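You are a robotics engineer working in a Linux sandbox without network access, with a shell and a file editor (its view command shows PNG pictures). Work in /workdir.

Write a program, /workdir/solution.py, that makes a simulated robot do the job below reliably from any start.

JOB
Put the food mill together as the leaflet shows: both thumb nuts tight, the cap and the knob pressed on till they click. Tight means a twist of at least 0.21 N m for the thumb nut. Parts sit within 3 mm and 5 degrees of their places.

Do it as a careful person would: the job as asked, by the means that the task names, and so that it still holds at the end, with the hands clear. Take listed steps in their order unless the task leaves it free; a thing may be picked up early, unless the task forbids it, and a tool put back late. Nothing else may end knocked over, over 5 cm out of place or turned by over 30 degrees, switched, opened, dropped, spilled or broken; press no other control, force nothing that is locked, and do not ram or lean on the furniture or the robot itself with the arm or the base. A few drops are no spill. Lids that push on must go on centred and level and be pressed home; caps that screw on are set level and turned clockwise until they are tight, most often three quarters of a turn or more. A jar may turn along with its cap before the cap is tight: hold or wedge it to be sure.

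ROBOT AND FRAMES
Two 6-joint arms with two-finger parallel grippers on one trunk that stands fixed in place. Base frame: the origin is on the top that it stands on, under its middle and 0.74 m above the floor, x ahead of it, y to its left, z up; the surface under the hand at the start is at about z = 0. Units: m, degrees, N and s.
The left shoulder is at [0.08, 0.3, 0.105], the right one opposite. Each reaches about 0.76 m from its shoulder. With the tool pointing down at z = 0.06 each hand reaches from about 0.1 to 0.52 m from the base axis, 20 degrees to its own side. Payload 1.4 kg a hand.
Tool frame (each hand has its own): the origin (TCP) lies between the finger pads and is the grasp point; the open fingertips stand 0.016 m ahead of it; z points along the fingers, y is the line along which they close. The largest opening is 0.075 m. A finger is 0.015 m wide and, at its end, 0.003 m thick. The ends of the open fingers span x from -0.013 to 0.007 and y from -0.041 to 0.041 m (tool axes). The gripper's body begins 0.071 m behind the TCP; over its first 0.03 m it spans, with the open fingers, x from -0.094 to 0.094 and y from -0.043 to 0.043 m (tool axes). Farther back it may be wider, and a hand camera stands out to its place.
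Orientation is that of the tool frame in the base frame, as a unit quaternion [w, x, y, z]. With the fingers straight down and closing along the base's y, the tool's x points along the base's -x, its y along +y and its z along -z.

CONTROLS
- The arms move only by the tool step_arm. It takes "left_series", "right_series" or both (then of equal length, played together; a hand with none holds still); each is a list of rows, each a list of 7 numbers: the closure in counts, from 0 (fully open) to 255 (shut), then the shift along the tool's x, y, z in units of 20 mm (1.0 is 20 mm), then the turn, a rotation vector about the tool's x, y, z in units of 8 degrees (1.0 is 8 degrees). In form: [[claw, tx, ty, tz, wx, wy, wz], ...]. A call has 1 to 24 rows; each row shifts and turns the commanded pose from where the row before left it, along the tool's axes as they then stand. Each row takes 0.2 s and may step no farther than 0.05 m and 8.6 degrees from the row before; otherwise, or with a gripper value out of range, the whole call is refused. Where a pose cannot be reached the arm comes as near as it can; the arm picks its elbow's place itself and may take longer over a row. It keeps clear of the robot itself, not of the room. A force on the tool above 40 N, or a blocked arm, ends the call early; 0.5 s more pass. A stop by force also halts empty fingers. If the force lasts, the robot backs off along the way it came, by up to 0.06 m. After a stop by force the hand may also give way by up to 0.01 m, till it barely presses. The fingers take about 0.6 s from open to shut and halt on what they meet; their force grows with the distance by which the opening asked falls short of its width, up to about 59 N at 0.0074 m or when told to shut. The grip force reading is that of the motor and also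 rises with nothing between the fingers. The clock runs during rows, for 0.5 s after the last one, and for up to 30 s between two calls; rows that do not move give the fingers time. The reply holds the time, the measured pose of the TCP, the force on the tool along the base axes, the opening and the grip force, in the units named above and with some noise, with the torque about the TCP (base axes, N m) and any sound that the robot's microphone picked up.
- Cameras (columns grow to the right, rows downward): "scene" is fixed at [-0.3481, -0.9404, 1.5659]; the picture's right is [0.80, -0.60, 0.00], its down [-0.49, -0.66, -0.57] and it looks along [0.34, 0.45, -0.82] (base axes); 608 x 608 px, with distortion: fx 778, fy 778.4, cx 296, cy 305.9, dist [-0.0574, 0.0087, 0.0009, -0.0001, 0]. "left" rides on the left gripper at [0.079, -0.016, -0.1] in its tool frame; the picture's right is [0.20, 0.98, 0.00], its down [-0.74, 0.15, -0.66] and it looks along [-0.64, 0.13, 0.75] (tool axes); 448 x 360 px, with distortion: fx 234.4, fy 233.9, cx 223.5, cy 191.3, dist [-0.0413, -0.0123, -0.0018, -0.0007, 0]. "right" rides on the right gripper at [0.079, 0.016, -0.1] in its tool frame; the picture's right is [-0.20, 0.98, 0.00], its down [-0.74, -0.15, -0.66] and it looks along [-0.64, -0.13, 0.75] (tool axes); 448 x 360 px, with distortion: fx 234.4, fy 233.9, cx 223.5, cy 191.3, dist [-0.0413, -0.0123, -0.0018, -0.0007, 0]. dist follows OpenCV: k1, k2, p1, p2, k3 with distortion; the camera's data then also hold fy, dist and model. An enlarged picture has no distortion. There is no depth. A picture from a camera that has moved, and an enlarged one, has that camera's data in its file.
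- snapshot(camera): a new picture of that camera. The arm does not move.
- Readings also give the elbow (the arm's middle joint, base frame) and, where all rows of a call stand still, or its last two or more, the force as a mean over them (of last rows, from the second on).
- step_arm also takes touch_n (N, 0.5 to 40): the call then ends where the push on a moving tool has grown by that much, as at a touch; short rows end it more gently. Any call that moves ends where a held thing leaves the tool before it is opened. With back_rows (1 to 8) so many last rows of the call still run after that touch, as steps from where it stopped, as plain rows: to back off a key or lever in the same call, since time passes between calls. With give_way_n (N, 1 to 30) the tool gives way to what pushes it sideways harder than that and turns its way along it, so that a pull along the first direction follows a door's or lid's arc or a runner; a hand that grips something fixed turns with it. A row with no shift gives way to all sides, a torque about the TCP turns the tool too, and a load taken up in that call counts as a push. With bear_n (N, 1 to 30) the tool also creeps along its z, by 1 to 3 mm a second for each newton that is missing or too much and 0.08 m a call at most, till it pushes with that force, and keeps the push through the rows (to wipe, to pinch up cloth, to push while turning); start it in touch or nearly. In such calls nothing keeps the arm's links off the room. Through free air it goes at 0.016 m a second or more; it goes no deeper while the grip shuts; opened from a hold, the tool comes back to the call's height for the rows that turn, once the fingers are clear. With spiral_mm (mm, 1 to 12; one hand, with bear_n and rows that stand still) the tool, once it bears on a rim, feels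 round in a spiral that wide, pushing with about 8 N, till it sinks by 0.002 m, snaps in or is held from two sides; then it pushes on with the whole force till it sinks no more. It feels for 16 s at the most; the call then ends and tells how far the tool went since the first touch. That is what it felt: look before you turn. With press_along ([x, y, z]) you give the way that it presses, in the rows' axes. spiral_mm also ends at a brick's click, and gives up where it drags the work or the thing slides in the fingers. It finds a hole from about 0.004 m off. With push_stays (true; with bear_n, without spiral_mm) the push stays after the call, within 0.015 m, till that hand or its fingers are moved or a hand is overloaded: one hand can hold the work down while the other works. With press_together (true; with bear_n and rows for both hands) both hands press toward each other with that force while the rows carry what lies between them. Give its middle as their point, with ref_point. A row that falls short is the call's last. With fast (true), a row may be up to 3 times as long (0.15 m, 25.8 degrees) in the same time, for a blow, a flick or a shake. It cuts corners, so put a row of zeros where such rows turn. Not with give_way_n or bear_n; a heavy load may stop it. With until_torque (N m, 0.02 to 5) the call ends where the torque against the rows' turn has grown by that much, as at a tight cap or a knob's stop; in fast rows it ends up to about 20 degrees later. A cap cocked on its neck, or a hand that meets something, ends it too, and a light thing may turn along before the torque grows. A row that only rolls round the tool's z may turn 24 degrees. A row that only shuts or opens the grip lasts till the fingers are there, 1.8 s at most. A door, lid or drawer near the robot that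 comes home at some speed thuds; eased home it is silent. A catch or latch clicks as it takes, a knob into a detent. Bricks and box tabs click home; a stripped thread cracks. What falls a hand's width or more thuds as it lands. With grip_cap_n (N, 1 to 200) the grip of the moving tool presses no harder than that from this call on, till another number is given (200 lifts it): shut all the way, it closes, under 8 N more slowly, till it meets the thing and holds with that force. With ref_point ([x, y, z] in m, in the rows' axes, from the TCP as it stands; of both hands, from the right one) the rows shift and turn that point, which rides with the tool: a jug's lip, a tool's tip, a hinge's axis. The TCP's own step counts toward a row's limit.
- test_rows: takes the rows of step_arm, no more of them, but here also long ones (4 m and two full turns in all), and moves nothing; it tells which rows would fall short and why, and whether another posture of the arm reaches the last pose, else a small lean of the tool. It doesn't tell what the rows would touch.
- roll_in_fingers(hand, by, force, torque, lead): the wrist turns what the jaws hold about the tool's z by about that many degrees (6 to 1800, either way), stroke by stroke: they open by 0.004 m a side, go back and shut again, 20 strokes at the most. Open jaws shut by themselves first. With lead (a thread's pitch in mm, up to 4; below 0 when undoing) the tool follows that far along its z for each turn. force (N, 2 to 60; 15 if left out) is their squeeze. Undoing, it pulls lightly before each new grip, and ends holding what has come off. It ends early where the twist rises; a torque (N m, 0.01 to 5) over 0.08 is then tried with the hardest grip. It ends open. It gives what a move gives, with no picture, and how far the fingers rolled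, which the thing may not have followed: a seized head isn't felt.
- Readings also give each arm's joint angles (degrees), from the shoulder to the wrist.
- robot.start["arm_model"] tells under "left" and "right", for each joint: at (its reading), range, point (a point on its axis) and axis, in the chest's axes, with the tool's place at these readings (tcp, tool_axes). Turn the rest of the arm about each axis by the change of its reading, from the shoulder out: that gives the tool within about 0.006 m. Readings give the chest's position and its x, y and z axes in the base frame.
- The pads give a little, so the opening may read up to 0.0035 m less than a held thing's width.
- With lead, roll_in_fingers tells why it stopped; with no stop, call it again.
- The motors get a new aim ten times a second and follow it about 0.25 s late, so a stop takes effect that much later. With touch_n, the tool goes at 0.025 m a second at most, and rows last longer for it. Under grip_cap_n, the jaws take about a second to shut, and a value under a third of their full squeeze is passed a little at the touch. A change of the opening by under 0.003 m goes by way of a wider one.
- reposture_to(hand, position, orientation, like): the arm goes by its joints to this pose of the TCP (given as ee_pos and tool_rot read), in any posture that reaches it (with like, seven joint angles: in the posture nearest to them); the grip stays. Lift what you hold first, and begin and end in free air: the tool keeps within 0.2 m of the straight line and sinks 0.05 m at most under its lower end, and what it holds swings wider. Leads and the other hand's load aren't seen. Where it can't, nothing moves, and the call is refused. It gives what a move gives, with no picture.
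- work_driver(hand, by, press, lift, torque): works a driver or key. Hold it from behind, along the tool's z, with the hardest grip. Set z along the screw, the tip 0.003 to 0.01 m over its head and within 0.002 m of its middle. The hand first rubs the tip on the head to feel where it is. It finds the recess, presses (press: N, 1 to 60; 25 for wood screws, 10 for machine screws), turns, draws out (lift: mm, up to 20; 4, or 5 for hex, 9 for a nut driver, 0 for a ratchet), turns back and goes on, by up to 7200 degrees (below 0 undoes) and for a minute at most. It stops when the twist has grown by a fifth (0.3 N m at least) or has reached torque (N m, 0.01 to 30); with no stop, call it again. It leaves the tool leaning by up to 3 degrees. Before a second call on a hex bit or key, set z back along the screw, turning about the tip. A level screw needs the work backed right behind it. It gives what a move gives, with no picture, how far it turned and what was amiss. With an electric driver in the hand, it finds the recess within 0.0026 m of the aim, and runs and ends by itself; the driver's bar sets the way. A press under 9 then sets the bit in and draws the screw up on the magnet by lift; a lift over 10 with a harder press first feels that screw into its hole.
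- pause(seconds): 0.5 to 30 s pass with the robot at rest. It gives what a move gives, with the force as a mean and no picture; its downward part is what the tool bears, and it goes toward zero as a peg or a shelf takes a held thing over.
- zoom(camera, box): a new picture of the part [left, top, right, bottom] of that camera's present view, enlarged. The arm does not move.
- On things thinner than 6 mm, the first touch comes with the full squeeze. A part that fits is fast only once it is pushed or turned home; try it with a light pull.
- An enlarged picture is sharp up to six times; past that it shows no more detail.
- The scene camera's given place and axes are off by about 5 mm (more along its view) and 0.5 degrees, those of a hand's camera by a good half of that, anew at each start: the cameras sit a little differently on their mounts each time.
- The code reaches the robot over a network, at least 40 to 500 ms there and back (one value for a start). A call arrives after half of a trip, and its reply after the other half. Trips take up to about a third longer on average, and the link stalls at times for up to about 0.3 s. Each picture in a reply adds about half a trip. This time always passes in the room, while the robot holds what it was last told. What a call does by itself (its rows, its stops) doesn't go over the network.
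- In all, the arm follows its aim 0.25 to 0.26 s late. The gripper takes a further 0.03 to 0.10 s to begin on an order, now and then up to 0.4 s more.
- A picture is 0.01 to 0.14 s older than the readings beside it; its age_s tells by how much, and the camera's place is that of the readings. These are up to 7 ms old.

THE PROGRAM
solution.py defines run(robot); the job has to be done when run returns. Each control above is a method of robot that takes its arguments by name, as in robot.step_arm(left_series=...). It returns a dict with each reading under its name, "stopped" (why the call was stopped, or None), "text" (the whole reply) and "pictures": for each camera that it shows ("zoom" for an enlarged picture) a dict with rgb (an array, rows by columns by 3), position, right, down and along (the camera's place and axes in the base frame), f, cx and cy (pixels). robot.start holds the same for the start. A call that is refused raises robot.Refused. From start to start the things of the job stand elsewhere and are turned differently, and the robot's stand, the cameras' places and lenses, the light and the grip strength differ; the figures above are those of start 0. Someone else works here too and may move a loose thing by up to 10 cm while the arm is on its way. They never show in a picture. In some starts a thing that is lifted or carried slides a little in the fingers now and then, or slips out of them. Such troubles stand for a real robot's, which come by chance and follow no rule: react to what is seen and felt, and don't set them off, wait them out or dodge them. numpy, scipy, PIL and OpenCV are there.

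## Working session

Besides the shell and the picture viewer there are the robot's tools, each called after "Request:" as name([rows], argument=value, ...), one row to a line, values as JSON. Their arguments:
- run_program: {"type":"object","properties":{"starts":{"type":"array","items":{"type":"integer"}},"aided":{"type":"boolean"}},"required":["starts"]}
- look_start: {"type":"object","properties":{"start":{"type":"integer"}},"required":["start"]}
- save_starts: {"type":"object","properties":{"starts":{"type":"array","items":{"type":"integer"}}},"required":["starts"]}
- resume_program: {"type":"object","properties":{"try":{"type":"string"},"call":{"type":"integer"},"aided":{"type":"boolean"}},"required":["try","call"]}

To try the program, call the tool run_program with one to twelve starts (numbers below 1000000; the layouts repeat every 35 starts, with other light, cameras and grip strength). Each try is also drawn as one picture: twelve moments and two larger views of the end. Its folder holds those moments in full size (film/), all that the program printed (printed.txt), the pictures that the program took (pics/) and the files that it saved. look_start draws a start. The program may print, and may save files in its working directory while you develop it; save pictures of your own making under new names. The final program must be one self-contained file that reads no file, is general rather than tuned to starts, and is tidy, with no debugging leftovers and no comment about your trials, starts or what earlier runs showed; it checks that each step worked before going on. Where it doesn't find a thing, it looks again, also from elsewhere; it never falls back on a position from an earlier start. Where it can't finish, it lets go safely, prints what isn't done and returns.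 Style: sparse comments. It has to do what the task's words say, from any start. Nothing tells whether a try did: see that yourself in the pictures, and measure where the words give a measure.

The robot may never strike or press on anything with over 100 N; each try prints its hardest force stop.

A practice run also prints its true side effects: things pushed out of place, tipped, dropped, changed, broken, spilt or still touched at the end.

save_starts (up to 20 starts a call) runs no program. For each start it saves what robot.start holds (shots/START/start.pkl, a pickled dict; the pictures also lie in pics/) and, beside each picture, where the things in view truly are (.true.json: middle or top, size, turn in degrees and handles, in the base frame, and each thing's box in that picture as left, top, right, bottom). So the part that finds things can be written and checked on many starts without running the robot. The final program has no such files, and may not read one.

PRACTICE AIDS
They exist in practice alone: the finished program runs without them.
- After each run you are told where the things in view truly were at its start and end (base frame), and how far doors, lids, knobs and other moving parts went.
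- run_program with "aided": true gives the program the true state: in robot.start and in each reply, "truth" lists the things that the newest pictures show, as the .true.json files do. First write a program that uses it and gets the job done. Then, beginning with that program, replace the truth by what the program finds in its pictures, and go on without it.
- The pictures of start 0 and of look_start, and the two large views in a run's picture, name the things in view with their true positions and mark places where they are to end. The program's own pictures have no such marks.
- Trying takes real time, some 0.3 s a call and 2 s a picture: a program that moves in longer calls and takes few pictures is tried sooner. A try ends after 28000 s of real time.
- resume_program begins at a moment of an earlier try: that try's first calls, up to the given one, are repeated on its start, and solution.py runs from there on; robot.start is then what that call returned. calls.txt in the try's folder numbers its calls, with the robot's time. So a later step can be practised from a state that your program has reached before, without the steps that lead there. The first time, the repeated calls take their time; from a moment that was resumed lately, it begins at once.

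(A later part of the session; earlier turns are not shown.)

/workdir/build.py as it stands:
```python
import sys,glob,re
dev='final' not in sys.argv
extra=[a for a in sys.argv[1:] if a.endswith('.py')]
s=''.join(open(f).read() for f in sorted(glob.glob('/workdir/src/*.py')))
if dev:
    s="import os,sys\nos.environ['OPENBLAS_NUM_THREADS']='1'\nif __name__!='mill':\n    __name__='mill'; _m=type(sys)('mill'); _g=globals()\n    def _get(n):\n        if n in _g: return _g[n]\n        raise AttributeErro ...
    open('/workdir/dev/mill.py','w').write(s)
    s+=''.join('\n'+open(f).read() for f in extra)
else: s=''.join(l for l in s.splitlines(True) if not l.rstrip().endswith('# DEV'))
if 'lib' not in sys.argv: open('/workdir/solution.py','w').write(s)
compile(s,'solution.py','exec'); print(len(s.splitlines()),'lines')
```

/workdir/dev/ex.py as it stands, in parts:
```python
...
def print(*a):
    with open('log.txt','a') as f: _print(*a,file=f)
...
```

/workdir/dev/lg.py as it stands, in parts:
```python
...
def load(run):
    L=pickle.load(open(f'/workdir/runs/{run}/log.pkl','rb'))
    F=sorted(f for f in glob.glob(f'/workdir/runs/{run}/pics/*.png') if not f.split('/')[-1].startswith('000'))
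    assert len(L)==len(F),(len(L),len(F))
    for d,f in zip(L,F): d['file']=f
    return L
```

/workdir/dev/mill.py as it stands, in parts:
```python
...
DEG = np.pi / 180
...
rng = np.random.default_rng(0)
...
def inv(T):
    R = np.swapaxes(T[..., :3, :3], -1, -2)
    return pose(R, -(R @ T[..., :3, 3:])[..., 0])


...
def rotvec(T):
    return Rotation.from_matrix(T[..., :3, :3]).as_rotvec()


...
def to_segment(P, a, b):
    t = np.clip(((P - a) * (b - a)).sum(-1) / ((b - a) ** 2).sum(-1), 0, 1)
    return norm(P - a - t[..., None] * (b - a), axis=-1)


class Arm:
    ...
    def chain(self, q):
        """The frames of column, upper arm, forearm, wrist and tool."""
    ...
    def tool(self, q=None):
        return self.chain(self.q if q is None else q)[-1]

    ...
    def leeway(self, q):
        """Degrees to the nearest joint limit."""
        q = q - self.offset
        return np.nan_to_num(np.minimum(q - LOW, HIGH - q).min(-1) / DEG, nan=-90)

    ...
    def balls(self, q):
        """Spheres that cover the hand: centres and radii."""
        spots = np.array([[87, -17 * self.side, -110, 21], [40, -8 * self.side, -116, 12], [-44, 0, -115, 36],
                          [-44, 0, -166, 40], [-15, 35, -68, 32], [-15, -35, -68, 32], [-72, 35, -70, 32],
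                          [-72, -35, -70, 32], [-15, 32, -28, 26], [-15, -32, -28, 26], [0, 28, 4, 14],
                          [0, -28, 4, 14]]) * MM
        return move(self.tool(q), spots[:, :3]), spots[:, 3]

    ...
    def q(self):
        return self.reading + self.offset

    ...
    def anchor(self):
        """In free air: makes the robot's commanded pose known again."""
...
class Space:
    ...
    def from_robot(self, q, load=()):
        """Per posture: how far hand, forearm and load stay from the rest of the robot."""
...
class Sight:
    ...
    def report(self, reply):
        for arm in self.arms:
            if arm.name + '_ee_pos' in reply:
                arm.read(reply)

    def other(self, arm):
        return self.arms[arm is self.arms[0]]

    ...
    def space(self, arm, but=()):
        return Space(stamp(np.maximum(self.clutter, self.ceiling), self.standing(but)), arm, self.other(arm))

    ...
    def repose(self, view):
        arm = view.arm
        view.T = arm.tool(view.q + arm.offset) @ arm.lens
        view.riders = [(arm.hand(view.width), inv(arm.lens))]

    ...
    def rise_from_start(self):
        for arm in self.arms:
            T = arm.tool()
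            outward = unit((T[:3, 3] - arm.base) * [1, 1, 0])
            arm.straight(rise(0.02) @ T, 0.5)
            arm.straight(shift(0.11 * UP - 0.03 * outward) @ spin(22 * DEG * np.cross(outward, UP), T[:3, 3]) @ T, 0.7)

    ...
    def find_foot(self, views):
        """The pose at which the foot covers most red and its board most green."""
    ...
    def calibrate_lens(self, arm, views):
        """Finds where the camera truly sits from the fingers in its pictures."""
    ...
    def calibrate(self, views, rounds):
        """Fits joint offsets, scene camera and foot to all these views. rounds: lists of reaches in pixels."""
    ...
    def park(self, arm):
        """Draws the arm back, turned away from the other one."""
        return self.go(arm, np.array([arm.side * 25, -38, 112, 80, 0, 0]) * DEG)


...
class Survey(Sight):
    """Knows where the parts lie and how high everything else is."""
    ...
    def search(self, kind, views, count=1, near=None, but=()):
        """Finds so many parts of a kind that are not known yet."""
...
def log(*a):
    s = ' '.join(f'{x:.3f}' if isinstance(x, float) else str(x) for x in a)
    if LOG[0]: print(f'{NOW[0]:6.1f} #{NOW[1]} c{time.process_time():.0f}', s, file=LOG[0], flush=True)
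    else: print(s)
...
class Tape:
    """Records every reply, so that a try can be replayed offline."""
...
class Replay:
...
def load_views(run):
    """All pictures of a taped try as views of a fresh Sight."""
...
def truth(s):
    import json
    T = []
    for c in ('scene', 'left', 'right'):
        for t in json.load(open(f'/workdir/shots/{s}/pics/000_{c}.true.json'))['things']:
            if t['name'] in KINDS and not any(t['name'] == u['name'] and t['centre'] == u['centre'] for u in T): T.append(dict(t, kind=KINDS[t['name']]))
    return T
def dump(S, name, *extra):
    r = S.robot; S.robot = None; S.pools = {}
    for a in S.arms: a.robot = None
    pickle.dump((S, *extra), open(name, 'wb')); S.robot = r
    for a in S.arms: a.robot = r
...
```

```bash
cd /workdir && cat src/70_survey.py dev/hooks.py
```

```text
# ---------------------------------------------------------------- finding the parts

SHOWN, GROUND, FOREIGN, DARK, PALE, RED, TAN = 1 << np.arange(7, dtype=np.uint8)


def leaning(*tilts):
    return np.vstack([turn(2, degrees(0, 360, 45 if t % 180 else 360)) @ turn(1, t * DEG) for t in tilts])


# Per kind: its tint and, for each way to lie, the blot that it makes (height, half length, radius in mm) and its attitudes.
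LOOKS = {
    'bowl': (PALE, [(38, 0, 60, leaning(0))]),
    'bridge': (RED, [(15, 104, 12, turn(0, degrees(0, 91, 90)))]),
    'hopper': (FOREIGN, [(52, 0, 72, leaning(0))]),
    'sieve': (PALE, [(4, 0, 44, leaning(0, 14, 152))]),
    'paddle': (DARK, [(10, 0, 34, leaning(0, 22, 62))]),
    'tube': (DARK, [(60, 0, 10, leaning(0)), (11, 38, 10, leaning(90)[:1])]),
    'crank': (PALE, [(18, 30, 11, each(turn(2, degrees(0, 181, 180)), turn(0, degrees(-90, 91, 90))))]),
    'knob': (TAN, [(20, 0, 12, leaning(0, 79))]),
    'bush': (PALE, [(13, 0, 11, leaning(0, 90))]),
    'nut': (DARK, [(10, 0, 12, leaning(0, 180, 35, 90))]),
    'cap': (RED, [(9, 0, 10, leaning(0, 180, 90))]),
}
COUNTS = {kind: 2 if kind in ('tube', 'nut') else 1 for kind in LOOKS}


def hues(rgb):
    """Red over green, blue over green and brightness, as logarithms."""
    r, g, b = np.moveaxis(np.log(cv2.blur(rgb, (3, 3)).astype(np.float32) + 6), -1, 0)
    return np.dstack([r - g, b - g, (r + g + b) / 3])


def grow(mask, by):
    size = np.ones((2 * abs(by) + 1,) * 2, np.uint8)
    return (cv2.dilate if by > 0 else cv2.erode)(np.uint8(mask), size) > 0


def facing(view, point):
    """How well a view shows this point: its pixels per mm there, 0 if hidden."""
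    P = move(inv(view.T), point)
    u = view.pixel(P)
    if P[2] < 0.03 or not view.shows(u, 6) or not view.flags[int(u[1]), int(u[0])] & SHOWN:
        return 0.0
    return view.f * MM / norm(P)


class Survey(Sight):
    """Knows where the parts lie and how high everything else is."""

    def sample_wood(self, views):
        spots = move(self.board.T, rng.uniform([-0.4, -0.15, 0], [0.4, -0.1, 0], (900, 3)))
        found = {}
        for view in views:
            u = view.project(spots)
            x, y = u[view.shows(u)].astype(int).T
            found.setdefault(view.arm, []).append(hues(view.rgb)[y, x][view.mask(view.obstacles(()))[y, x] == 0])
        overall = np.median(np.vstack([c for some in found.values() for c in some]), axis=0)
        self.wood = {arm: np.median(np.vstack(some + [[overall] * 50]), axis=0) for arm, some in found.items()}

    def shows_board(self, view, z):
        back = np.linalg.inv(view.on_level(z)).astype(np.float32)
        v, u = np.indices(view.size[::-1], np.float32)
        x, y, w = [a * u + b * v + c for a, b, c in back]
        return (w > 0) & (self.floor.ravel()[cells(np.dstack([x, y]) / np.maximum(w, 0.1)[..., None])] > 0)

    def tint(self, view):
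        """Sorts the view's pixels by colour."""
        warm, blue, light = np.moveaxis(hues(view.rgb) - self.wood[view.arm].astype(np.float32), -1, 0)
        board, rim = self.shows_board(view, 0) | self.shows_board(view, BOARD_TOP * MM), int(view.f / 80) + 1
        plain = (blue > -0.14) & (blue < 0.1) & (warm < 0.17) & (light > -1.15)
        green, wood = (warm < -0.33) & grow(board, rim), (blue - warm < 0.15) & ~grow(board, -rim)
        ground = plain & (green | wood | grow(board, rim) & ~grow(board, -rim))
        _, labels, stats, _ = cv2.connectedComponentsWithStats(np.uint8(grow(ground, -1)), connectivity=4)
        wide = (labels > 0) & (stats[labels, cv2.CC_STAT_AREA] > 1500)
        shown = ~grow(view.mask(view.obstacles(())), 2) & (view.rgb.max(2) > 0)
        red = warm > 0.35
        view.flags = shown * (SHOWN + GROUND * wide + FOREIGN * ~ground + RED * red
                              + DARK * (~ground & ~red & (light < -0.45))
                              + PALE * (~ground & ~red & (light > -0.15) & (blue > 0.03))
                              + TAN * ((blue < -0.13) & (warm > -0.12) & ~red & (light > -0.9)))
        return view

    def carve(self, views):
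        """Lowers the clutter wherever bare ground was seen through the air."""
        heights = np.full(GRID, 1.0, np.float32)
        for z in np.array([130, 100, 80, 64, 48, 36, 26, BOARD_TOP, 8, 0]) * MM:
            votes, looks = np.zeros((2, *GRID), np.uint8)
            for flags in (overhead(view, view.flags, z) for view in views if view.arm):
                votes += flags & GROUND > 0
                looks += flags & SHOWN
            heights[(votes > looks // 5) & (z > self.floor - MM)] = z
        self.clutter = np.minimum(self.clutter, heights)
        self.tidy()

    def tidy(self):
        """Takes what is known out of the clutter. Nothing is taken to rise steeply from open ground."""
        known = grow(stamp(np.zeros(GRID), self.standing()) > 0, 4)
        for arm in self.arms:
            known |= norm(places() - arm.base[:2], axis=-1) < 0.075
        self.clutter[known] = 0
        self.clutter = cv2.morphologyEx(self.clutter, cv2.MORPH_OPEN, np.ones((3, 3)))
        inland = cv2.distanceTransform(np.uint8(self.clutter > self.floor + MM), cv2.DIST_L2, 5) * CELL
        self.clutter = np.minimum(self.clutter, 0.075 + 2 * inland).clip(self.floor).astype(np.float32)

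    def tour(self, arm, spots, most, seen):
        """Pictures that together show the spots from several sides. seen: the cameras that looked before."""
        space = self.space(arm)
        q, cameras = self.pool(arm)
        k = rng.permutation(len(q))[:2500]
        k = k[space.clear(q[k], 0.02, load=self.loads.get(arm))][:700]
        q, cameras = q[k], np.concatenate([cameras[k], np.reshape(seen, (-1, 4, 4))])
        P = move(inv(cameras), spots)
        x, y, rays = P[..., 0] / P[..., 2], P[..., 1] / P[..., 2], unit(cameras[:, None, :3, 3] - spots)
        worth = ((P[..., 2] > 0.1) & (abs(x) < 0.85) & (abs(y + 0.48) < 0.28) & (rays[..., 2] > 0.5)
                 ) * np.clip((0.46 - norm(P, axis=2)) / 0.16, 0, 1)
        want, chosen = np.ones_like(worth), []

        def spend(k):
            want[:] *= 1 - worth[k] * (0.4 + 0.6 * np.clip(1 - angle(rays, rays[k]) / (35 * DEG), 0, 1))

        for k in range(len(q), len(cameras)):
            spend(k)
        for _ in range(most if len(q) else 0):
            gains = (worth * want).sum(1)[:len(q)]
            if gains.max() < 0.022 * len(spots):
                break
            chosen.append(gains.argmax())
            spend(chosen[-1])
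        views = []
        while chosen:
            k = min(chosen, key=lambda k: abs((q[k] - arm.q) * [2, 1, 1, 1, 1, 1]).max())
            chosen.remove(k)
            if self.go(arm, q[k], space):
                views.append(self.snap(arm))
        return views

    def blots(self, views, tint, height, half, radius, known):
        """Places and bearings at which most views show such a blot, the likeliest first."""
        share = 0
        for floor in (0, BOARD_TOP * MM):
            hits, looks = np.zeros((2, *GRID), np.uint8)
            for view in views:
                flags = overhead(view, view.flags * ~known[view], floor + height * MM)
                hits += flags & tint > 0
                looks += flags & SHOWN
            share = share + hits / (looks + np.float32(0.7)) * (abs(self.floor - floor) < MM)
        step = 1 + (half + radius > 30)
        share = cv2.resize(share, None, fx=1 / step, fy=1 / step, interpolation=cv2.INTER_AREA)
        n = int((half + radius + 24) * MM / (step * CELL))
        around = (np.moveaxis(np.indices((2 * n + 1,) * 2), 0, -1) - n) * step * CELL / MM
        best, bearing = np.full((2, *share.shape), -1, np.float32)
        for yaw in degrees(0, 180, 5 if half else 180):
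            x, y = np.moveaxis(around @ turn(2, yaw)[:2, :2], -1, 0)
            gap = np.hypot(np.maximum(abs(x) - half, 0), y) - radius
            inner, outer = gap < 0, (gap > 10) & (gap < 22)
            score = cv2.filter2D(share, -1, (inner / inner.sum() - outer / outer.sum()).astype(np.float32))
            bearing[score > best] = yaw
            best = np.maximum(best, score)
        peaks = np.argwhere((best == cv2.dilate(best, np.ones((n, n)))) & (best > 0.15))
        return sorted(((float(best[i, j]), CORNER + CELL * (step * np.array([i, j]) + (step - 1) / 2), float(bearing[i, j]))
                       for i, j in peaks), key=lambda blot: -blot[0])

    def set_down(self, mesh, attitude, place):
        """The pose in which the mesh rests on the ground with its middle over this place."""
        T = shift([*place, 0]) @ attitude @ shift(-mesh.middle)
        P = move(T, mesh.dots(4 * MM))
        return rise((self.floor.ravel()[cells(P)] - P[:, 2]).max()) @ T

    def likeness(self, body, views, others):
        """How well the views bear the body out, by its edges and by its tint."""
        scores = []
        for view in views:
            outline = Outline(view, body, others, 120)
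            if len(outline) > 8 and outline.share > 0.3:
                outline.seek(3, view.rgb)
                x, y = np.round((outline.u * 3 + outline.u.mean(0)) / 4).astype(int).T
                share = (view.flags[y, x] & LOOKS[body.kind][0] > 0).mean()
                scores.append(outline.agreement().mean() * min(0.5 + share, 1))
        return np.sum(scores) / (len(scores) + 0.25)

    def fit(self, body, views, others, reaches, spread, tilt, count=100):
        """Fits the body to copies of the views; reaches in mm."""
        views = [copy.copy(view) for view in views]
        freedoms = [loose([body], body.middle, spread, tilt)] + [loose([v], v.T[:3, 3], 0.6, 0.2) for v in views]
        scale = np.median([v.f * MM / norm(v.T[:3, 3] - body.middle) for v in views])
        align([(v, body) for v in views], freedoms, np.maximum(np.multiply(reaches, scale), 3), others, count=count)
        return views

    def recognise(self, kind, poses, views, others):
        """The best fit that starts from one of these poses, and its likeness."""
        mesh = SHAPES[kind]
        point = move(poses[0], mesh.middle)
        ranked, views = sorted(views, key=lambda v: -facing(v, point)), []
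        for view in ranked:
            if facing(view, point) and len(views) < 5 and Outline(view, Body(mesh, poses[0]), others, 40).share > 0.55 \
                    and all(angle(view.T[:3, 3] - point, v.T[:3, 3] - point) > 12 * DEG for v in views):
                views.append(view)
        if not views:
            return None, 0.0
        others = [b for b in others if norm(b.middle - point) < b.mesh.radius + 0.2]

        def attempt(T, reaches, among):
            body = Body(mesh, T, kind)
            flat = abs(T[2, 2]) > 0.9999 and kind not in ('sieve', 'paddle', 'crank', 'bridge')
            tilt = [0.7, 0.7, 15] if flat else [7, 7, 15]
            fitted = self.fit(body, among, others, reaches, [8, 8, 1.5 if flat else 6], tilt)
            if kind in ('hopper', 'paddle'):
                spins = [Body(mesh, body.T @ turn(2, a), kind) for a in degrees(0, 180, 10 if kind == 'hopper' else 30)]
                body = max(spins, key=lambda b: self.likeness(b, fitted, others))
                fitted = self.fit(body, among, others, reaches[1:], 3, tilt)
            return body, self.likeness(body, fitted, others)

        first = sorted((attempt(T, (9, 4), views[:3]) for T in poses), key=lambda tried: -tried[1])
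        return max((attempt(body.T, (4, 2.5, 1.2), views) for body, _ in first[:3]), key=lambda tried: tried[1])

    def search(self, kind, views, count=1, near=None, but=()):
        """Finds so many parts of a kind that are not known yet."""
        tint, ways = LOOKS[kind]
        others, found = self.standing(but), []
        known = {view: grow(view.mask(view.obstacles(others)), 1) for view in views}
        blots = [(*blot, way[3]) for way in ways for blot in self.blots(views, tint, *way[:3], known)]
        blots = [b for b in blots if (near is None or norm(b[1] - near[:2]) < 0.16)
                 and min(norm(b[1] - arm.base[:2]) for arm in self.arms) < 0.7]
        for strength, place, yaw, attitudes in sorted(blots, key=lambda blot: -blot[0])[:count + 3]:
            if len(found) >= count and strength < 0.6 * min(s for _, s, _ in found):
                break
            poses = [self.set_down(SHAPES[kind], turn(2, yaw) @ attitude, place) for attitude in attitudes]
            body, likeness = self.recognise(kind, poses, views, others)
            log('  blot', kind, strength, place, float(likeness))  # DEV
            if likeness > 0.42:
                found.append((likeness + 0.5 * strength, strength, body))
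        bodies = []
        for _, _, body in sorted(found, key=lambda f: -f[0]):
            if len(bodies) < count and all(norm(body.middle - b.middle) > 0.018 for b in bodies + others):
                bodies.append(body)
        return bodies

    def missing(self):
        return [(kind, n - sum(b.kind == kind for b in self.parts)) for kind, n in COUNTS.items()]

    def get_bearings(self):
        """Calibrates the arms and finds the parts."""
        self.rise_from_start()
        views = []
        for arm in self.arms:
            self.park(self.other(arm))
            own = self.sweep(arm, (-80, -50, -20, 10, 40, 68))
            self.calibrate_lens(arm, own)
            views += own
            self.park(arm)
        views.append(self.snap(None))
        if not self.find_foot(views):
            raise Trouble('the foot of the mill is not to be seen')
        self.calibrate(views, [(40, 28), (20, 14), (7, 4)])
        self.sample_wood(views)
        self.carve([self.tint(view) for view in views])
        spots = move(self.board.T, np.mgrid[-0.55:0.56:0.025, -0.17:0.26:0.025, 0.01:0.02].reshape(3, -1).T)
        for arm in self.arms:
            views += self.tour(arm, spots, 11, [view.T for view in views if view.arm])
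            self.park(arm)
        if self.calibrate(views, [(16, 10), (7, 5), (4, 3)]) < 0.4:
            raise Trouble('the arms could not be calibrated')
        return views
import pickle, time, sys, glob
from PIL import Image
np.set_printoptions(precision=3, suppress=True, linewidth=190)
LOG = [None]; NOW = [0.0, 0]
def log(*a):
    s = ' '.join(f'{x:.3f}' if isinstance(x, float) else str(x) for x in a)
    if LOG[0]: print(f'{NOW[0]:6.1f} #{NOW[1]} c{time.process_time():.0f}', s, file=LOG[0], flush=True)
    else: print(s)
def draw(view, bodies, scale=1, others=()):
    im = cv2.resize(view.rgb, None, fx=scale, fy=scale, interpolation=cv2.INTER_CUBIC)
    for b in bodies:
        o = Outline(view, b, others, 900)
        for u in np.round((o.u + 0.5) * scale - 0.5).astype(int): im[u[1], u[0]] = (0, 255, 255)
    return im
def sheet(ims, cols, out, scale=1):
    h, w = max(i.shape[0] for i in ims), max(i.shape[1] for i in ims)
    ims = [np.pad(i, ((0, h - i.shape[0]), (0, w - i.shape[1]), (0, 0))) for i in ims]; ims += [ims[0] * 0] * (-len(ims) % cols)
    a = np.vstack([np.hstack(ims[i:i + cols]) for i in range(0, len(ims), cols)])
    Image.fromarray(cv2.resize(a, None, fx=scale, fy=scale, interpolation=cv2.INTER_AREA)).save(out)
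class Fake:
    def __init__(s, start): s.start = start
VIEWS = []
def keep_view(v): v.n = NOW[1]
class Tape:
    """Records every reply, so that a try can be replayed offline."""
    def __init__(s, robot):
        s.r, s.start, s.Refused = robot, robot.start, robot.Refused
        s.f = open('tape.pkl', 'wb'); pickle.dump(dict(robot.start), s.f); LOG[0] = open('log.txt', 'w')
    def __getattr__(s, name):
        def call(**a):
            NOW[1] += 1
            try: r = getattr(s.r, name)(**a)
            except s.r.Refused as e:
                pickle.dump((name, a, str(e)), s.f); log('REFUSED', name, str(e)); raise
            d = dict(r); d['pictures'] = {k: {x: y for x, y in p.items() if x != 'rgb'} for k, p in r.get('pictures', {}).items()}
            pickle.dump((name, a, d), s.f); s.f.flush(); NOW[0] = r.get('time_s', NOW[0])
            if r.get('stopped'): log('stopped:', r['stopped'])
            return r
        return call
class Replay:
    class Refused(Exception): pass
    def __init__(s, run, strict=True):
        s.dir = f'/workdir/runs/{run}'; f = open(s.dir + '/tape.pkl', 'rb'); s.start = pickle.load(f); s.calls = []; s.strict = strict; NOW[1] = 0
        while True:
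            try: s.calls.append(pickle.load(f))
            except Exception: break
    def reply(s, k):
        name, a, d = s.calls[k - 1]
        if isinstance(d, str): raise s.Refused(d)
        files = [f for f in sorted(glob.glob(f'{s.dir}/pics/*.png'), key=lambda f: int(f.split('/')[-1].split('_')[0])) if '/000_' not in f]
        n = sum(len(c[2]['pictures']) for c in s.calls[:k - 1] if not isinstance(c[2], str))
        d = dict(d); d['pictures'] = {c: dict(p, rgb=np.array(Image.open(files[n]).convert('RGB'))) for c, p in d['pictures'].items()}
        return d
    def __getattr__(s, name):
        def call(**a):
            NOW[1] += 1
            if NOW[1] > len(s.calls) or s.calls[NOW[1] - 1][0] != name: raise EOFError(f'tape ends or diverges at {NOW[1]}')
            r = s.reply(NOW[1]); NOW[0] = r.get('time_s', NOW[0]); return r
        return call
def load_views(run):
    """All pictures of a taped try as views of a fresh Sight."""
    R = Replay(run); S = Survey(R); V = []
    for k, (name, a, d) in enumerate(R.calls):
        if isinstance(d, str): continue
        if name in ('snapshot', 'zoom'):
            NOW[1] = k; V.append(S.snap({x.name: x for x in S.arms}.get(a['camera']), a.get('box')))
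        else: S.report(d)
    return S, V, R
KINDS = dict(zip(['catch bowl','spacer tube','mill hopper','sieve disc','mill paddle','thrust bush','mill bridge','mill crank','thumb nut','spindle cap','crank knob'], 'bowl tube hopper sieve paddle bush bridge crank nut cap knob'.split()))
def truth(s):
    import json
    T = []
    for c in ('scene', 'left', 'right'):
        for t in json.load(open(f'/workdir/shots/{s}/pics/000_{c}.true.json'))['things']:
            if t['name'] in KINDS and not any(t['name'] == u['name'] and t['centre'] == u['centre'] for u in T): T.append(dict(t, kind=KINDS[t['name']]))
    return T
def dump(S, name, *extra):
    r = S.robot; S.robot = None; S.pools = {}
    for a in S.arms: a.robot = None
    pickle.dump((S, *extra), open(name, 'wb')); S.robot = r
    for a in S.arms: a.robot = r
def heights_picture(S):
    h = stamp(S.clutter, S.standing()); im = cv2.applyColorMap(np.uint8(np.clip(np.sqrt(h / 0.2), 0, 1) * 255), cv2.COLORMAP_TURBO)[..., ::-1]
    return np.ascontiguousarray(im[160:560, 50:950][::-1, ::-1])
def flags_picture(v):
    im = v.rgb // 3
    for f, c in ((FOREIGN, (90, 90, 160)), (GROUND, (0, 90, 0)), (DARK, (0, 0, 0)), (PALE, (255, 255, 255)), (RED, (255, 0, 0)), (TAN, (255, 200, 0))): im[v.flags & f > 0] = c
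    return im
```

```bash
cd /workdir && cat dev/run_cal.py; cat /tmp/f.py; python3 build.py lib; cat > /tmp/a.py <<'E'
import sys; sys.path.insert(0,'/workdir/dev')
from mill import *
for run,k in (('010_start9',52),('010_start13',60)):
    R=Replay(run)
    for j in (k-1,k):
        n,a,d=R.calls[j-1]
        print(j,n,len(a.get('left_series',[])), d['text'][:900] if j==k else '')
E
python3 /tmp/a.py
```

```text
def run(robot):
    robot = Tape(robot); S = Survey(robot)
    try: views = S.get_bearings()
    except Exception:
        import traceback; log(traceback.format_exc()); print('FAILED'); return
    dump(S, 'state.pkl', views)
    for arm in S.arms[1:]:
        q = rng.uniform([-60, -50, 90, -45, -45, -110], [60, 40, 172, 45, 45, 110], (6000, 6)) * DEG; q[:, 3] = np.pi - q[:, 1] - q[:, 2] - q[:, 3]
        T = arm.chain(q)[-1]; sp = S.space(arm); ok = (arm.leeway(q + arm.offset) > 2) & (T[:, 2, 3] > 0.02) & (T[:, 2, 3] < 0.25)
        q = q[ok]; gap = sp.from_robot(q); k = np.flatnonzero(abs(gap - 0.005) < 0.04)[:25]; arm.anchor()
        for a, g in zip(q[k], gap[k]):
            P = arm.chain(np.linspace(arm.aim, a, 21))[-1]; st = inv(P[:-1]) @ P[1:]
            r = robot.test_rows(**{arm.name + '_series': [[0, *x] for x in np.c_[st[:, :3, 3] / 0.02, rotvec(st) / (8 * DEG)].tolist()]})
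            log('T', np.round(a / DEG), round(g * 1000), r['text'][:260].replace('\n', ' | '))
import sys; sys.path.insert(0,'/workdir/dev')
import mill; from mill import *
mill.log=lambda *a:None
for s in (0,1,3,4,7,8,9,12,13,15,18,19):
    S,V,R=load_views(f'009_start{s}'); V=V if s in (7,8,13,15,18,19) else V[:13]
    for a in S.arms: S.calibrate_lens(a,[v for v in V[:12] if v.arm is a])
    S.find_foot(V[:13]); S.calibrate(V[:13],[(40, 28), (20, 14), (7, 4)])
    for v in V[13:]:
        if v.arm: S.repose(v)
    S.calibrate(V,[(24, 14), (7, 5), (4, 3)]); dump(S,f'/tmp/s{s}.pkl',V); print(s,S.foot.T[:3,3])
1316 lines
51 snapshot 0 
52 step_arm 12 time_s: 101.9
left_ee_pos: [0.1362, -0.1775, 0.1805]
left_tool_rot: [0.233, 0.939, 0.217, 0.129]
left_ft_force: [0.2, -2.2, 0.0]
left_moment: [-0.01, 0.01, 0.04]
left_gripper_width: 0.0753
left_grasp_force: 0.3
left_joint angles: [92.5, 32.0, 0.0, 58.8, 66.0, 111.0, -65.8]
left_elbow: [0.0531, 0.1398, 0.3262]
left hand out of reach, approached as far as the arm can: row 9 (row 9: the arm would meet the other arm; short by 0.008 m and 3.0 degrees)
right_ee_pos: [0.1851, -0.3598, 0.2017]
right_tool_rot: [0.215, 0.212, 0.952, -0.05]
right_ft_force: [1.0, 1.1, 0.1]
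right_moment: [0.02, -0.02, -0.02]
right_gripper_width: 0.0749
right_grasp_force: 0.0
right_joint angles: [-25.4, -38.4, 0.0, 112.3, 80.6, 90.0, -0.2]
right_elbow: [-0.07, -0.2366, 0.314]
left joints allow a turn about the tool's z of: [0.0, -190.0]
chest position: [-0.0001, -0.0, 0.1049]
chest axes: [[1.0, 0.0, 0.0], [0.0, 1.0, 0
59 step_arm 24 
60 step_arm 6 time_s: 127.8
left_ee_pos: [0.0845, -0.153, 0.2024]
left_tool_rot: [0.253, -0.07, 0.953, -0.151]
left_ft_force: [1.5, 1.0, -1.5]
left_moment: [0.0, 0.01, -0.05]
left_gripper_width: 0.075
left_grasp_force: 0.0
left_joint angles: [93.0, 29.3, 0.0, 52.0, 83.3, 121.1, 97.1]
left_elbow: [0.0522, 0.1518, 0.335]
left hand out of reach, approached as far as the arm can: row 4 (row 4: the arm would meet the other arm; short by 0.019 m and 2.0 degrees)
right_ee_pos: [0.1865, -0.3596, 0.2012]
right_tool_rot: [0.213, 0.212, 0.952, -0.05]
right_ft_force: [-0.9, 0.2, -0.6]
right_moment: [0.01, 0.0, -0.02]
right_gripper_width: 0.0748
right_grasp_force: 0.0
right_joint angles: [-24.9, -38.0, 0.0, 112.3, 80.4, 90.3, 0.1]
right_elbow: [-0.0708, -0.2409, 0.3148]
left joints allow a turn about the tool's z of: [0.0, -20.0]
chest position: [0.0, -0.0001, 0.105]
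chest axes: [[1.0, 0.0, 0.0], [0.0, 1.0, 0.0], 
```

```bash
cd /workdir && cat > /tmp/a.py <<'E'
import sys; sys.path.insert(0,'/workdir/dev')
from mill import *
import re,collections
for run,k in (('010_start9',52),('010_start13',60)):
    R=Replay(run); S=Survey(R); S.report(R.calls[k-1][2])
    a=S.arms[0]; sp=S.space(a); print(sp.from_robot(a.q[None]), a.q/DEG, S.arms[1].q/DEG)
    P,r=a.balls(a.q); print([ (i,round(float((to_segment(P,x,y)-r-rr).min()),3)) for i,(x,y,rr) in enumerate(sp.rods)])
c=collections.Counter()
for d in glob.glob('/workdir/runs/0*_start*'):
    try: R=Replay(d.split('/')[-1])
    except Exception: continue
    for n,a,x in R.calls:
        if isinstance(x,dict):
            for l in x['text'].splitlines():
                if 'out of reach' in l or 'short' in l: c[re.sub(r'[\d.]+','#',l)]+=1
print(c)
E
python3 /tmp/a.py
```

```text
[0.015] [-92.514  31.96   58.946  65.9   -21.006  65.786] [-25.511 -38.366 112.278  80.588  -0.048  -0.3  ]
[(0, 0.132), (1, 0.091), (2, 0.025), (3, 0.061), (4, 0.082), (5, 0.129), (6, 0.145), (7, 0.175), (8, 0.15), (9, 0.114), (10, 0.029), (11, 0.078), (12, 0.126), (13, 0.131), (14, 0.088), (15, 0.134), (16, 0.137), (17, 0.176), (18, 0.101), (19, 0.145), (20, 0.116), (21, 0.154)]
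[0.021] [-93.048  29.308  52.051  83.269 -31.113 -97.154] [-24.903 -38.015 112.262  80.453   0.299   0.098]
[(0, 0.138), (1, 0.102), (2, 0.039), (3, 0.031), (4, 0.096), (5, 0.135), (6, 0.142), (7, 0.171), (8, 0.148), (9, 0.097), (10, 0.073), (11, 0.114), (12, 0.145), (13, 0.136), (14, 0.123), (15, 0.167), (16, 0.16), (17, 0.205), (18, 0.145), (19, 0.182), (20, 0.163), (21, 0.196)]
Counter({'left hand out of reach, approached as far as the arm can: row # (row #: the arm would meet the other arm; short by # m and # degrees)': 2, "left hand out of reach, approached as far as the arm can: row # (row #: the arm would meet the robot's body; short by # m and # degrees)": 1})
```

```bash
cd /workdir && cat > dev/run_self.py <<'E'
def run(robot):
    robot = Tape(robot); S = Survey(robot)
    try:
        S.rise_from_start()
        for arm in S.arms: S.park(arm)
        out = []
        for arm in S.arms[1:]:
            q = rng.uniform([-120, -60, 50, -45, -45, -110], [120, 60, 172, 45, 45, 110], (40000, 6)) * DEG; q[:, 3] = np.pi - q[:, 1] - q[:, 2] - q[:, 3]
            T = arm.chain(q)[-1]; sp = S.space(arm); ok = (arm.leeway(q + arm.offset) > 2) & (T[:, 2, 3] > 0.02) & (T[:, 2, 3] < 0.25)
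            q = q[ok]; gap = sp.from_robot(q); k = np.flatnonzero(abs(gap - 0.01) < 0.04)[:260]; arm.anchor()
            for a, g in zip(q[k], gap[k]):
                P = arm.chain(np.linspace(arm.aim, a, 13))[-1]; st = inv(P[:-1]) @ P[1:]
                r = robot.test_rows(**{arm.name + '_series': [[0, *x] for x in np.c_[st[:, :3, 3] / 0.02, rotvec(st) / (8 * DEG)].tolist()]})
                out.append((arm.aim, a, g, r['text']))
        dump(S, 'state.pkl', out)
    except Exception:
        import traceback; log(traceback.format_exc()); print('FAILED'); return
E
python3 build.py dev/run_self.py
```

```text
1334 lines
```

Request:
run_program(starts=[1])

```text
start 1: the program ran to its end; ended at 76 s after 268 calls; force stops 0; side effects: none; picture: runs/011_start1/film.png
truly, at the start (base frame, m): catch bowl middle [0.392, -0.207, 0.039], turned -90.0 degrees; spacer tube middle [0.272, -0.147, 0.064], turned -90.0 degrees; spacer tube middle [0.207, -0.147, 0.064], turned -90.0 degrees; mill hopper middle [0.38, 0.323, 0.046], turned -90.0 degrees; sieve disc middle [0.198, 0.261, 0.028], turned -98.0 degrees; mill paddle middle [0.136, 0.391, 0.045], turned 75.0 degrees; thrust bush middle [0.122, 0.02, 0.014], turned 127.0 degrees; mill bridge middle [0.412, 0.038, 0.031], turned -90.0 degrees; mill crank middle [0.393, -0.337, 0.042], turned 0.0 degrees; thumb nut middle [0.109, -0.119, 0.009], turned 24.0 degrees; thumb nut middle [0.416, -0.397, 0.009], turned 76.0 degrees; spindle cap middle [0.182, -0.364, 0.025], turned 103.0 degrees; yellow t-shirt middle [0.608, -0.29, 0.039]; shirt basket middle [0.599, -0.3, 0.033], turned -90.0 degrees; mill leaflet middle [0.597, 0.124, 0.133], turned -91.0 degrees; red napkin middle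 [0.353, 0.562, 0.035]
truly, at the end (base frame, m): catch bowl middle [0.392, -0.207, 0.039], turned -90.0 degrees; spacer tube middle [0.272, -0.147, 0.064], turned -90.0 degrees; spacer tube middle [0.207, -0.147, 0.064], turned -90.0 degrees; mill hopper middle [0.38, 0.323, 0.046], turned -90.0 degrees; sieve disc middle [0.198, 0.261, 0.028], turned -98.0 degrees; mill paddle middle [0.136, 0.391, 0.045], turned 75.0 degrees; thrust bush middle [0.122, 0.02, 0.014], turned 127.0 degrees; mill bridge middle [0.412, 0.038, 0.031], turned -90.0 degrees; mill crank middle [0.393, -0.337, 0.042], turned 0.0 degrees; thumb nut middle [0.416, -0.397, 0.009], turned 76.0 degrees; spindle cap middle [0.182, -0.364, 0.025], turned 103.0 degrees; crank knob middle [0.201, -0.243, 0.037], turned 45.0 degrees; red napkin middle [0.353, 0.562, 0.035]; blue tea towel middle [0.407, 0.594, 0.019]; linen basket middle [0.427, 0.573, 0.033], turned 0.0 degrees; mill foot middle [0.257, 0.038, 0.085], turned -90.0 degrees
```

```bash
cd /workdir && cat runs/011_start1/log.txt | tail -5; cat > /tmp/a.py <<'E'
import sys; sys.path.insert(0,'/workdir/dev')
from mill import *
import re,collections
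S,out=pickle.load(open('/workdir/runs/011_start1/state.pkl','rb'))
c=collections.Counter(re.sub(r'[\d.]+','#',t)[:200] for *_,t in out)
for k,v in c.most_common(12): print(v,k)
a=S.arms[1]; sp=S.space(a)
rows=[]
for q0,q,g,t in out:
    qs=np.linspace(q0,q,13)[1:]
    limbs=a.limbs(qs); P,radii=a.balls(qs)
    own=np.min([(to_segment(P, x[:, None], y[:, None]) - radii - r).min(1) for x, y, r in limbs[:3]],axis=0)
    oth=np.array([(to_segment(P,x,y)-radii-r).min(1) for x,y,r in sp.rods])
    mast=oth[7:10].min(0); other=np.delete(oth,[7,8,9],0).min(0)
    m=re.search(r'row (\d+)',t); why=re.search(r'meet ([\w\' ]+)',t)
    k=int(m.group(1))-1 if m and why else -1
    rows.append((why.group(1) if why else 'ok', own[k] if k>=0 else own.min(), mast[k] if k>=0 else mast.min(), other[k] if k>=0 else other.min()))
for w in set(r[0] for r in rows):
    A=np.array([r[1:] for r in rows if r[0]==w])*1000; print(w,len(A))
    for j,n in enumerate(('own','mast','other')):
        B=A[A.argmin(1)==j,j]; print('  ',n,np.sort(B).round().astype(int).tolist())
E
python3 /tmp/a.py
```

```text
154 every row is in reach
8 right hand would fall short: row #, # (row #: the arm would meet the robot's body; short by # m and # degrees; no clear posture reaches the last pose from here)
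7 right hand would fall short: row #, #, #, # (row #: the arm would meet the robot's body; short by # m and # degrees; no clear posture reaches the last pose from here)
6 right hand would fall short: row #, #, #, # (row #: the arm would meet the robot's body; short by # m and # degrees; no clear posture reaches the last pose from here; it does with the tool turned by [
6 right hand would fall short: row #, # (row #: the arm would meet the robot's body; short by # m and # degrees; no clear posture reaches the last pose from here; it does with the tool turned by [-#, #,
5 right hand would fall short: row # (row #: the arm would meet the robot's body; short by # m and # degrees; no clear posture reaches the last pose from here; it does with the tool turned by [#, #, #] 
5 right hand would fall short: row #, #, #, #, # (row #: the arm would meet the robot's body; short by # m and # degrees; no clear posture reaches the last pose from here)
5 right hand would fall short: row #, #, # (row #: the arm would meet the robot's body; short by # m and # degrees; no clear posture reaches the last pose from here)
5 right hand would fall short: row #, #, #, #, #, # (row #: the arm would meet the robot's body; short by # m and # degrees; no clear posture reaches the last pose from here; it does with the tool turne
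4 right hand would fall short: row # (row #: the arm would meet the robot's body; short by # m and # degrees; no clear posture reaches the last pose from here; it does with the tool turned by [-#, #, #]
4 right hand would fall short: row #, #, #, #, # (row #: the arm would meet the robot's body; short by # m and # degrees; no clear posture reaches the last pose from here; it does with the tool turned b
4 right hand would fall short: row #, #, # (row #: the arm would meet the robot's body; short by # m and # degrees; no clear posture reaches the last pose from here; it does with the tool turned by [-#,
the other arm 7
   own []
   mast [37]
   other [-18, -15, -9, 24, 33, 60]
the robot's body 99
   own [-16, -16, -15, -14, -11, -9, -9, -8, -7, -6, -5, -5, -5, -4, -4, -4, -4, -4, -4, -4, -4, -3, -3, -2, -2, -2, -1, -1, -1, -1, 0, 0, 0, 1, 1, 1, 2, 3, 3, 3, 3, 4, 4, 4, 4, 4, 5, 5, 5, 5, 6, 6, 7, 7, 8, 8, 9, 9, 9, 10, 11, 12, 14, 14, 17, 25, 26, 28, 30, 30, 34, 35, 35, 36, 46, 48]
   mast [-15, -14, -13, -13, -13, -12, -12, -7, -3, -2, -2, -1, 0, 4, 4, 5, 5, 6, 6, 8, 18, 27, 31]
   other []
ok 154
   own [-1, 1, 2, 3, 4, 6, 7, 7, 9, 9, 10, 10, 10, 10, 10, 11, 13, 14, 14, 15, 15, 17, 17, 17, 17, 18, 18, 19, 20, 20, 21, 22, 22, 22, 22, 23, 24, 24, 24, 24, 24, 25, 26, 26, 26, 26, 26, 27, 27, 28, 28, 28, 29, 29, 29, 30, 30, 30, 31, 31, 31, 31, 31, 32, 32, 32, 32, 32, 32, 33, 33, 33, 33, 34, 34, 35, 35, 36, 36, 36, 36, 36, 36, 36, 37, 38, 38, 38, 38, 39, 39, 39, 39, 39, 40, 40, 40, 41, 41, 42, 42, 42, 42, 42, 43, 43, 44, 47, 53, 53, 55]
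   mast [-13, 2, 5, 9, 13, 13, 14, 15, 15, 18, 19, 19, 20, 20, 22, 24, 25, 28, 29, 30, 31, 32, 32, 32, 33, 34, 35, 36, 36, 36, 37, 37, 38, 41, 42, 42]
   other [11, 17, 22, 28, 38, 47, 56]
```

```bash
cd /workdir && cat > /tmp/a.py <<'E'
import sys; sys.path.insert(0,'/workdir/dev')
from mill import *
import re,collections
S,out=pickle.load(open('/workdir/runs/011_start1/state.pkl','rb'))
a=S.arms[1]; sp=S.space(a)
Q=[];Y=[]
for q0,q,g,t in out:
    qs=np.linspace(q0,q,13)[1:]
    m=re.search(r'short: row ([\d, ]+)\(',t)
    if not m: Q+=list(qs); Y+=[0]*12; continue
    k=int(m.group(1).split(',')[0])-1
    Q+=list(qs[:k+1]); Y+=[0]*k+[1 if 'body' in t.split(';')[0] else 2]
Q=np.array(Q);Y=np.array(Y)
limbs=a.limbs(Q); P,radii=a.balls(Q)
D=np.stack([(to_segment(P, x[:, None], y[:, None]) - radii - r) for x, y, r in limbs[:3]]+[(to_segment(P,x,y)-radii-r) for x,y,r in sp.rods[7:10]],2)*1000
pickle.dump((Q,Y,D),open('/tmp/self.pkl','wb'))
for i in np.flatnonzero((Y==1)&(D.min((1,2))>9)):
    b,l=np.unravel_index(D[i].argmin(),D[i].shape); print((Q[i]/DEG).round(),a.tool(Q[i])[:3,3].round(3),b,l,D[i].min().round())
print()
for l in range(6):
  for b in range(12):
    m=D.reshape(len(D),-1).argmin(1)==b*6+l
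    if (m&(Y==1)).any(): print(b,l,'bad',np.sort(D[m&(Y==1),b,l]).round().astype(int).tolist()[-6:],'ok',np.sort(D[m&(Y==0),b,l]).round().astype(int).tolist()[:6])
E
python3 /tmp/a.py
```

```text
[ 88.   2. 141.  58. -26.  77.] [-0.045 -0.153  0.021] 6 3 27.0
[ 72.  23. 123.  78.  -7.  11.] [ 0.067 -0.183  0.036] 0 2 36.0
[ 50. -38. 139.  56.  17. -19.] [ 0.21  -0.217  0.097] 0 2 9.0
[ 68. -21. 152.  45. -33.  69.] [ 0.001 -0.114  0.045] 10 3 31.0
[-21. -46. 145.  67. -24. -93.] [ 0.204 -0.325  0.074] 4 1 9.0
[ 78. -15. 144.  59. -33.  20.] [-0.018 -0.172  0.055] 5 1 30.0
[ 75.  -9. 131.  70.  -1.  38.] [ 0.065 -0.165  0.059] 9 1 48.0
[-94. -47. 158.  47. -27.  46.] [ 0.157 -0.433  0.05 ] 5 1 14.0
[ 76. -36. 154.  43.  -5.  48.] [ 0.051 -0.135  0.025] 5 1 35.0
[ 99. -15. 133.  71. -19.   3.] [-0.015 -0.194  0.075] 0 2 11.0
[ 89. -29. 151.  51. -26.  74.] [-0.048 -0.15   0.054] 5 1 34.0
[-71. -19. 144.  67.  18. -87.] [ 0.013 -0.447  0.05 ] 6 1 12.0
[ 22.  -7. 137.  76. -11.  77.] [ 0.127 -0.194  0.052] 9 1 14.0
[ 18.  -4. 140.  70. -26.  21.] [ 0.113 -0.19   0.057] 5 1 17.0
[-68. -51. 141.  68.  -2. -45.] [ 0.081 -0.42   0.093] 4 1 10.0
[-48. -29. 159.  13.  21. -16.] [ 0.156 -0.511  0.02 ] 0 1 28.0
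[ 91. -22. 149.  58. -41.  64.] [-0.081 -0.183  0.081] 5 1 30.0
[ 90.  50.  61.  69. -45. -22.] [-0.045  0.13   0.039] 0 4 18.0
[-102.  -13.  147.   57.   29.  -93.] [-0.086 -0.414  0.04 ] 6 1 25.0
[-49.  -6. 136.  69.  28. -32.] [ 0.06 -0.45  0.07] 4 1 35.0
[ 55.   2. 132.  83.  -5.  99.] [ 0.076 -0.174  0.049] 9 1 26.0
[ 62.  -7. 134.  68. -14.  21.] [ 0.068 -0.167  0.054] 0 2 46.0

0 1 bad [-5, -4, 0, 3, 28] ok [0, 1, 2, 4, 5, 7]
3 1 bad [-4] ok [30, 32, 35, 36, 46, 49]
4 1 bad [7, 8, 9, 9, 10, 35] ok [-1, 3, 3, 4, 7, 7]
5 1 bad [14, 17, 30, 30, 34, 35] ok [4, 11, 14, 14, 16, 16]
6 1 bad [-4, 6, 12, 25] ok [12, 14, 18, 22, 25, 26]
7 1 bad [-1, 3, 8] ok [10, 15, 20, 30, 31, 33]
8 1 bad [-2, 3, 4, 4, 4, 6] ok [6, 8, 9, 11, 13, 15]
9 1 bad [2, 5, 5, 14, 26, 48] ok [2, 9, 10, 11, 11, 12]
11 1 bad [-4, 4, 4] ok [5, 9, 10, 12, 14, 15]
0 2 bad [3, 5, 9, 11, 36, 46] ok [-8, -7, -7, -7, -5, -4]
6 3 bad [27] ok [126, 167]
10 3 bad [31] ok [40, 55]
0 4 bad [-15, 18] ok [9, 28, 30, 56, 73, 102]
5 4 bad [-3, 6] ok [171, 202]
6 4 bad [4, 8] ok [14, 15, 20, 35, 36, 44]
7 4 bad [-13] ok [26]
8 4 bad [-14] ok [32, 46]
9 4 bad [-7] ok []
10 4 bad [-2, -2, -1] ok [4, 5, 15, 18, 19, 19]
11 4 bad [-12] ok [2, 13, 22, 31, 32, 34]
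0 5 bad [0] ok [-7, -4, 0, 1, 13, 15]
1 5 bad [-13, -12, 5] ok []
7 5 bad [-13, 5] ok [-13, 20, 28, 47, 49]
10 5 bad [4, 6] ok [29, 32, 33, 40, 42, 45]
```

```bash
cd /workdir && cat > /tmp/a.py <<'E'
import sys; sys.path.insert(0,'/workdir/dev')
from mill import *
R=Replay('011_start1'); print({k:v for k,v in R.calls[-1][2].items()}); print([c[2]['text'] for c in R.calls[-40:] if 'turned by' in c[2]['text']][:1])
E
python3 /tmp/a.py; ls runs/011_start1/film | head -20
```

```text
{'stopped': None, 'text': "right hand would fall short: row 9, 10, 11, 12 (row 9: the arm would meet the robot's body; short by 0.012 m and 1.0 degrees; no clear posture reaches the last pose from here; it does with the tool turned by [13.0, 5.0, 5.0] degrees about the base axes)", 'right hand would fall short': "row 9, 10, 11, 12 (row 9: the arm would meet the robot's body; short by 0.012 m and 1.0 degrees; no clear posture reaches the last pose from here; it does with the tool turned by [13.0, 5.0, 5.0] degrees about the base axes)", 'pictures': {}}
["right hand would fall short: row 9, 10, 11, 12 (row 9: the arm would meet the robot's body; short by 0.018 m and 6.0 degrees; no clear posture reaches the last pose from here; it does with the tool turned by [-3.0, -30.0, 4.0] degrees about the base axes)"]
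00_0s.png
01_7s.png
02_18s.png
03_23s.png
04_28s.png
05_39s.png
06_44s.png
07_54s.png
08_60s.png
09_65s.png
10_75s.png
11_76s.png
```

View /workdir/runs/011_start1/film.png

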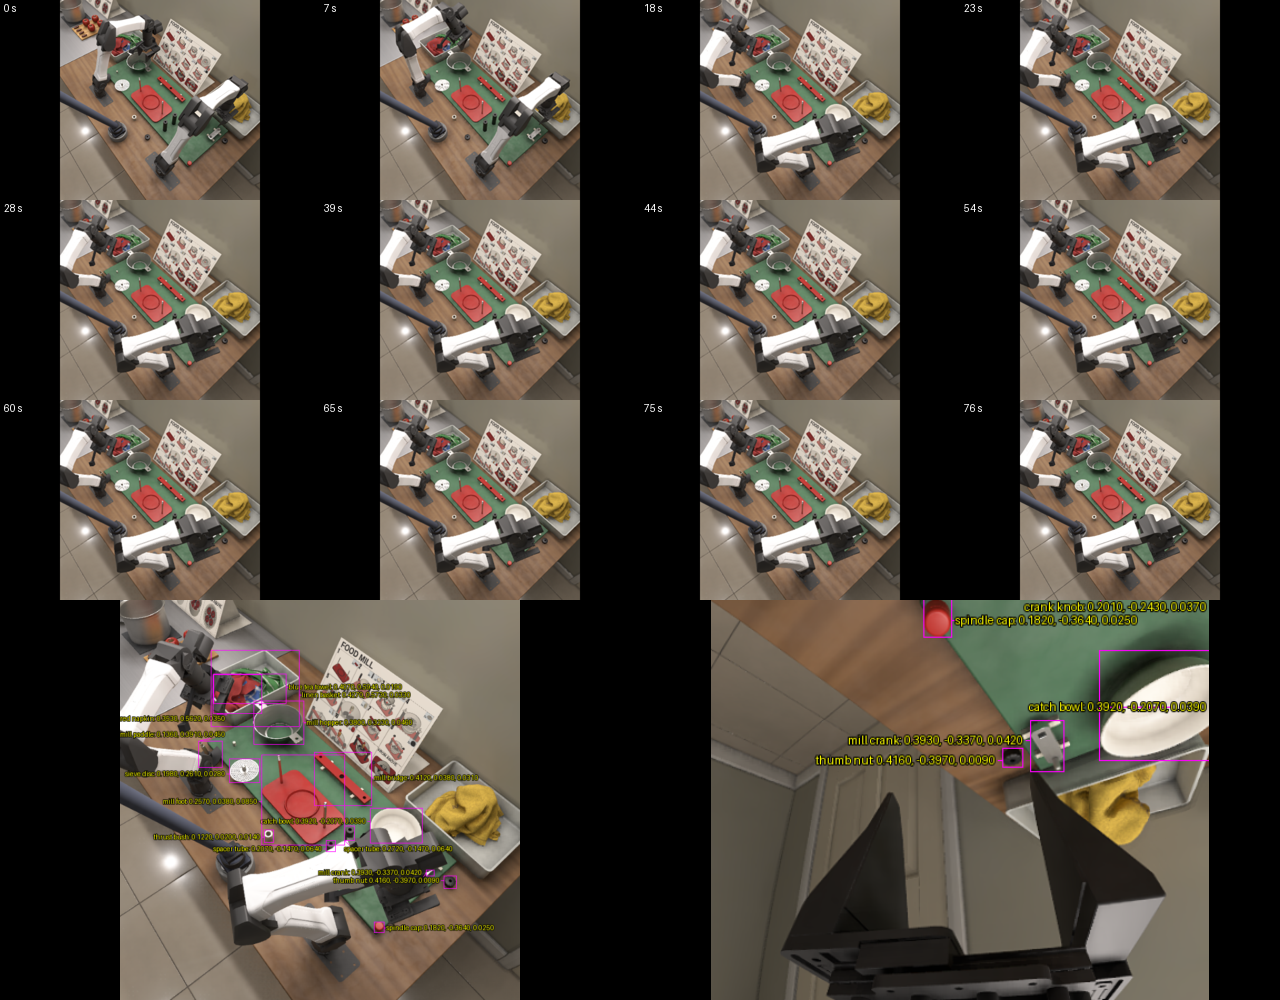

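```bash
cd /workdir && cat > /tmp/f.py <<'E'
import sys; sys.path.insert(0,'/workdir/dev')
import mill; from mill import *
mill.log=lambda *a:None
for s in map(int,sys.argv[1:]):
    S,V,R=load_views(f'010_start{s}')
    for a in S.arms: S.calibrate_lens(a,[v for v in V[:12] if v.arm is a])
    S.find_foot(V[:13]); S.calibrate(V[:13],[(40, 28), (20, 14), (7, 4)])
    for v in V[13:]:
        if v.arm: S.repose(v)
    S.calibrate(V,[(16, 10), (7, 5), (4, 3)]); dump(S,f'/tmp/t{s}.pkl',V); print(s,len(V),S.foot.T[:3,3])
E
(python3 /tmp/f.py 1 2 4 5 6 & python3 /tmp/f.py 8 15 18 19; wait) ; sed -n 1,8p /tmp/a.py >/dev/null; python3 - <<'E'
import sys; sys.path.insert(0,'/workdir/dev')
from mill import *
print(truth(1)[:2], len(truth(1)))
E
```

```text
8 35 [ 0.257 -0.265 -0.   ]
15 34 [ 0.257 -0.264 -0.   ]
18 35 [ 0.257 -0.063 -0.001]
19 35 [ 0.257 -0.265 -0.   ]
1 31 [ 0.256  0.038 -0.001]
2 33 [ 0.26   0.037 -0.001]
4 35 [ 0.256 -0.264  0.001]
5 34 [ 0.258 -0.264 -0.   ]
6 35 [ 0.256 -0.264  0.   ]
[{'name': 'catch bowl', 'centre': [0.392, -0.207, 0.039], 'size': [0.14, 0.14, 0.046], 'yaw': -90.0, 'tilt': 0, 'foot_top_z': [0.016, 0.062], 'box': [409, 335, 431, 357], 'kind': 'bowl'}, {'name': 'spacer tube', 'centre': [0.272, -0.147, 0.064], 'size': [0.022, 0.021, 0.095], 'yaw': -90.0, 'tilt': 0, 'foot_top_z': [0.016, 0.111], 'box': [339, 343, 356, 380], 'kind': 'tube'}] 12
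```

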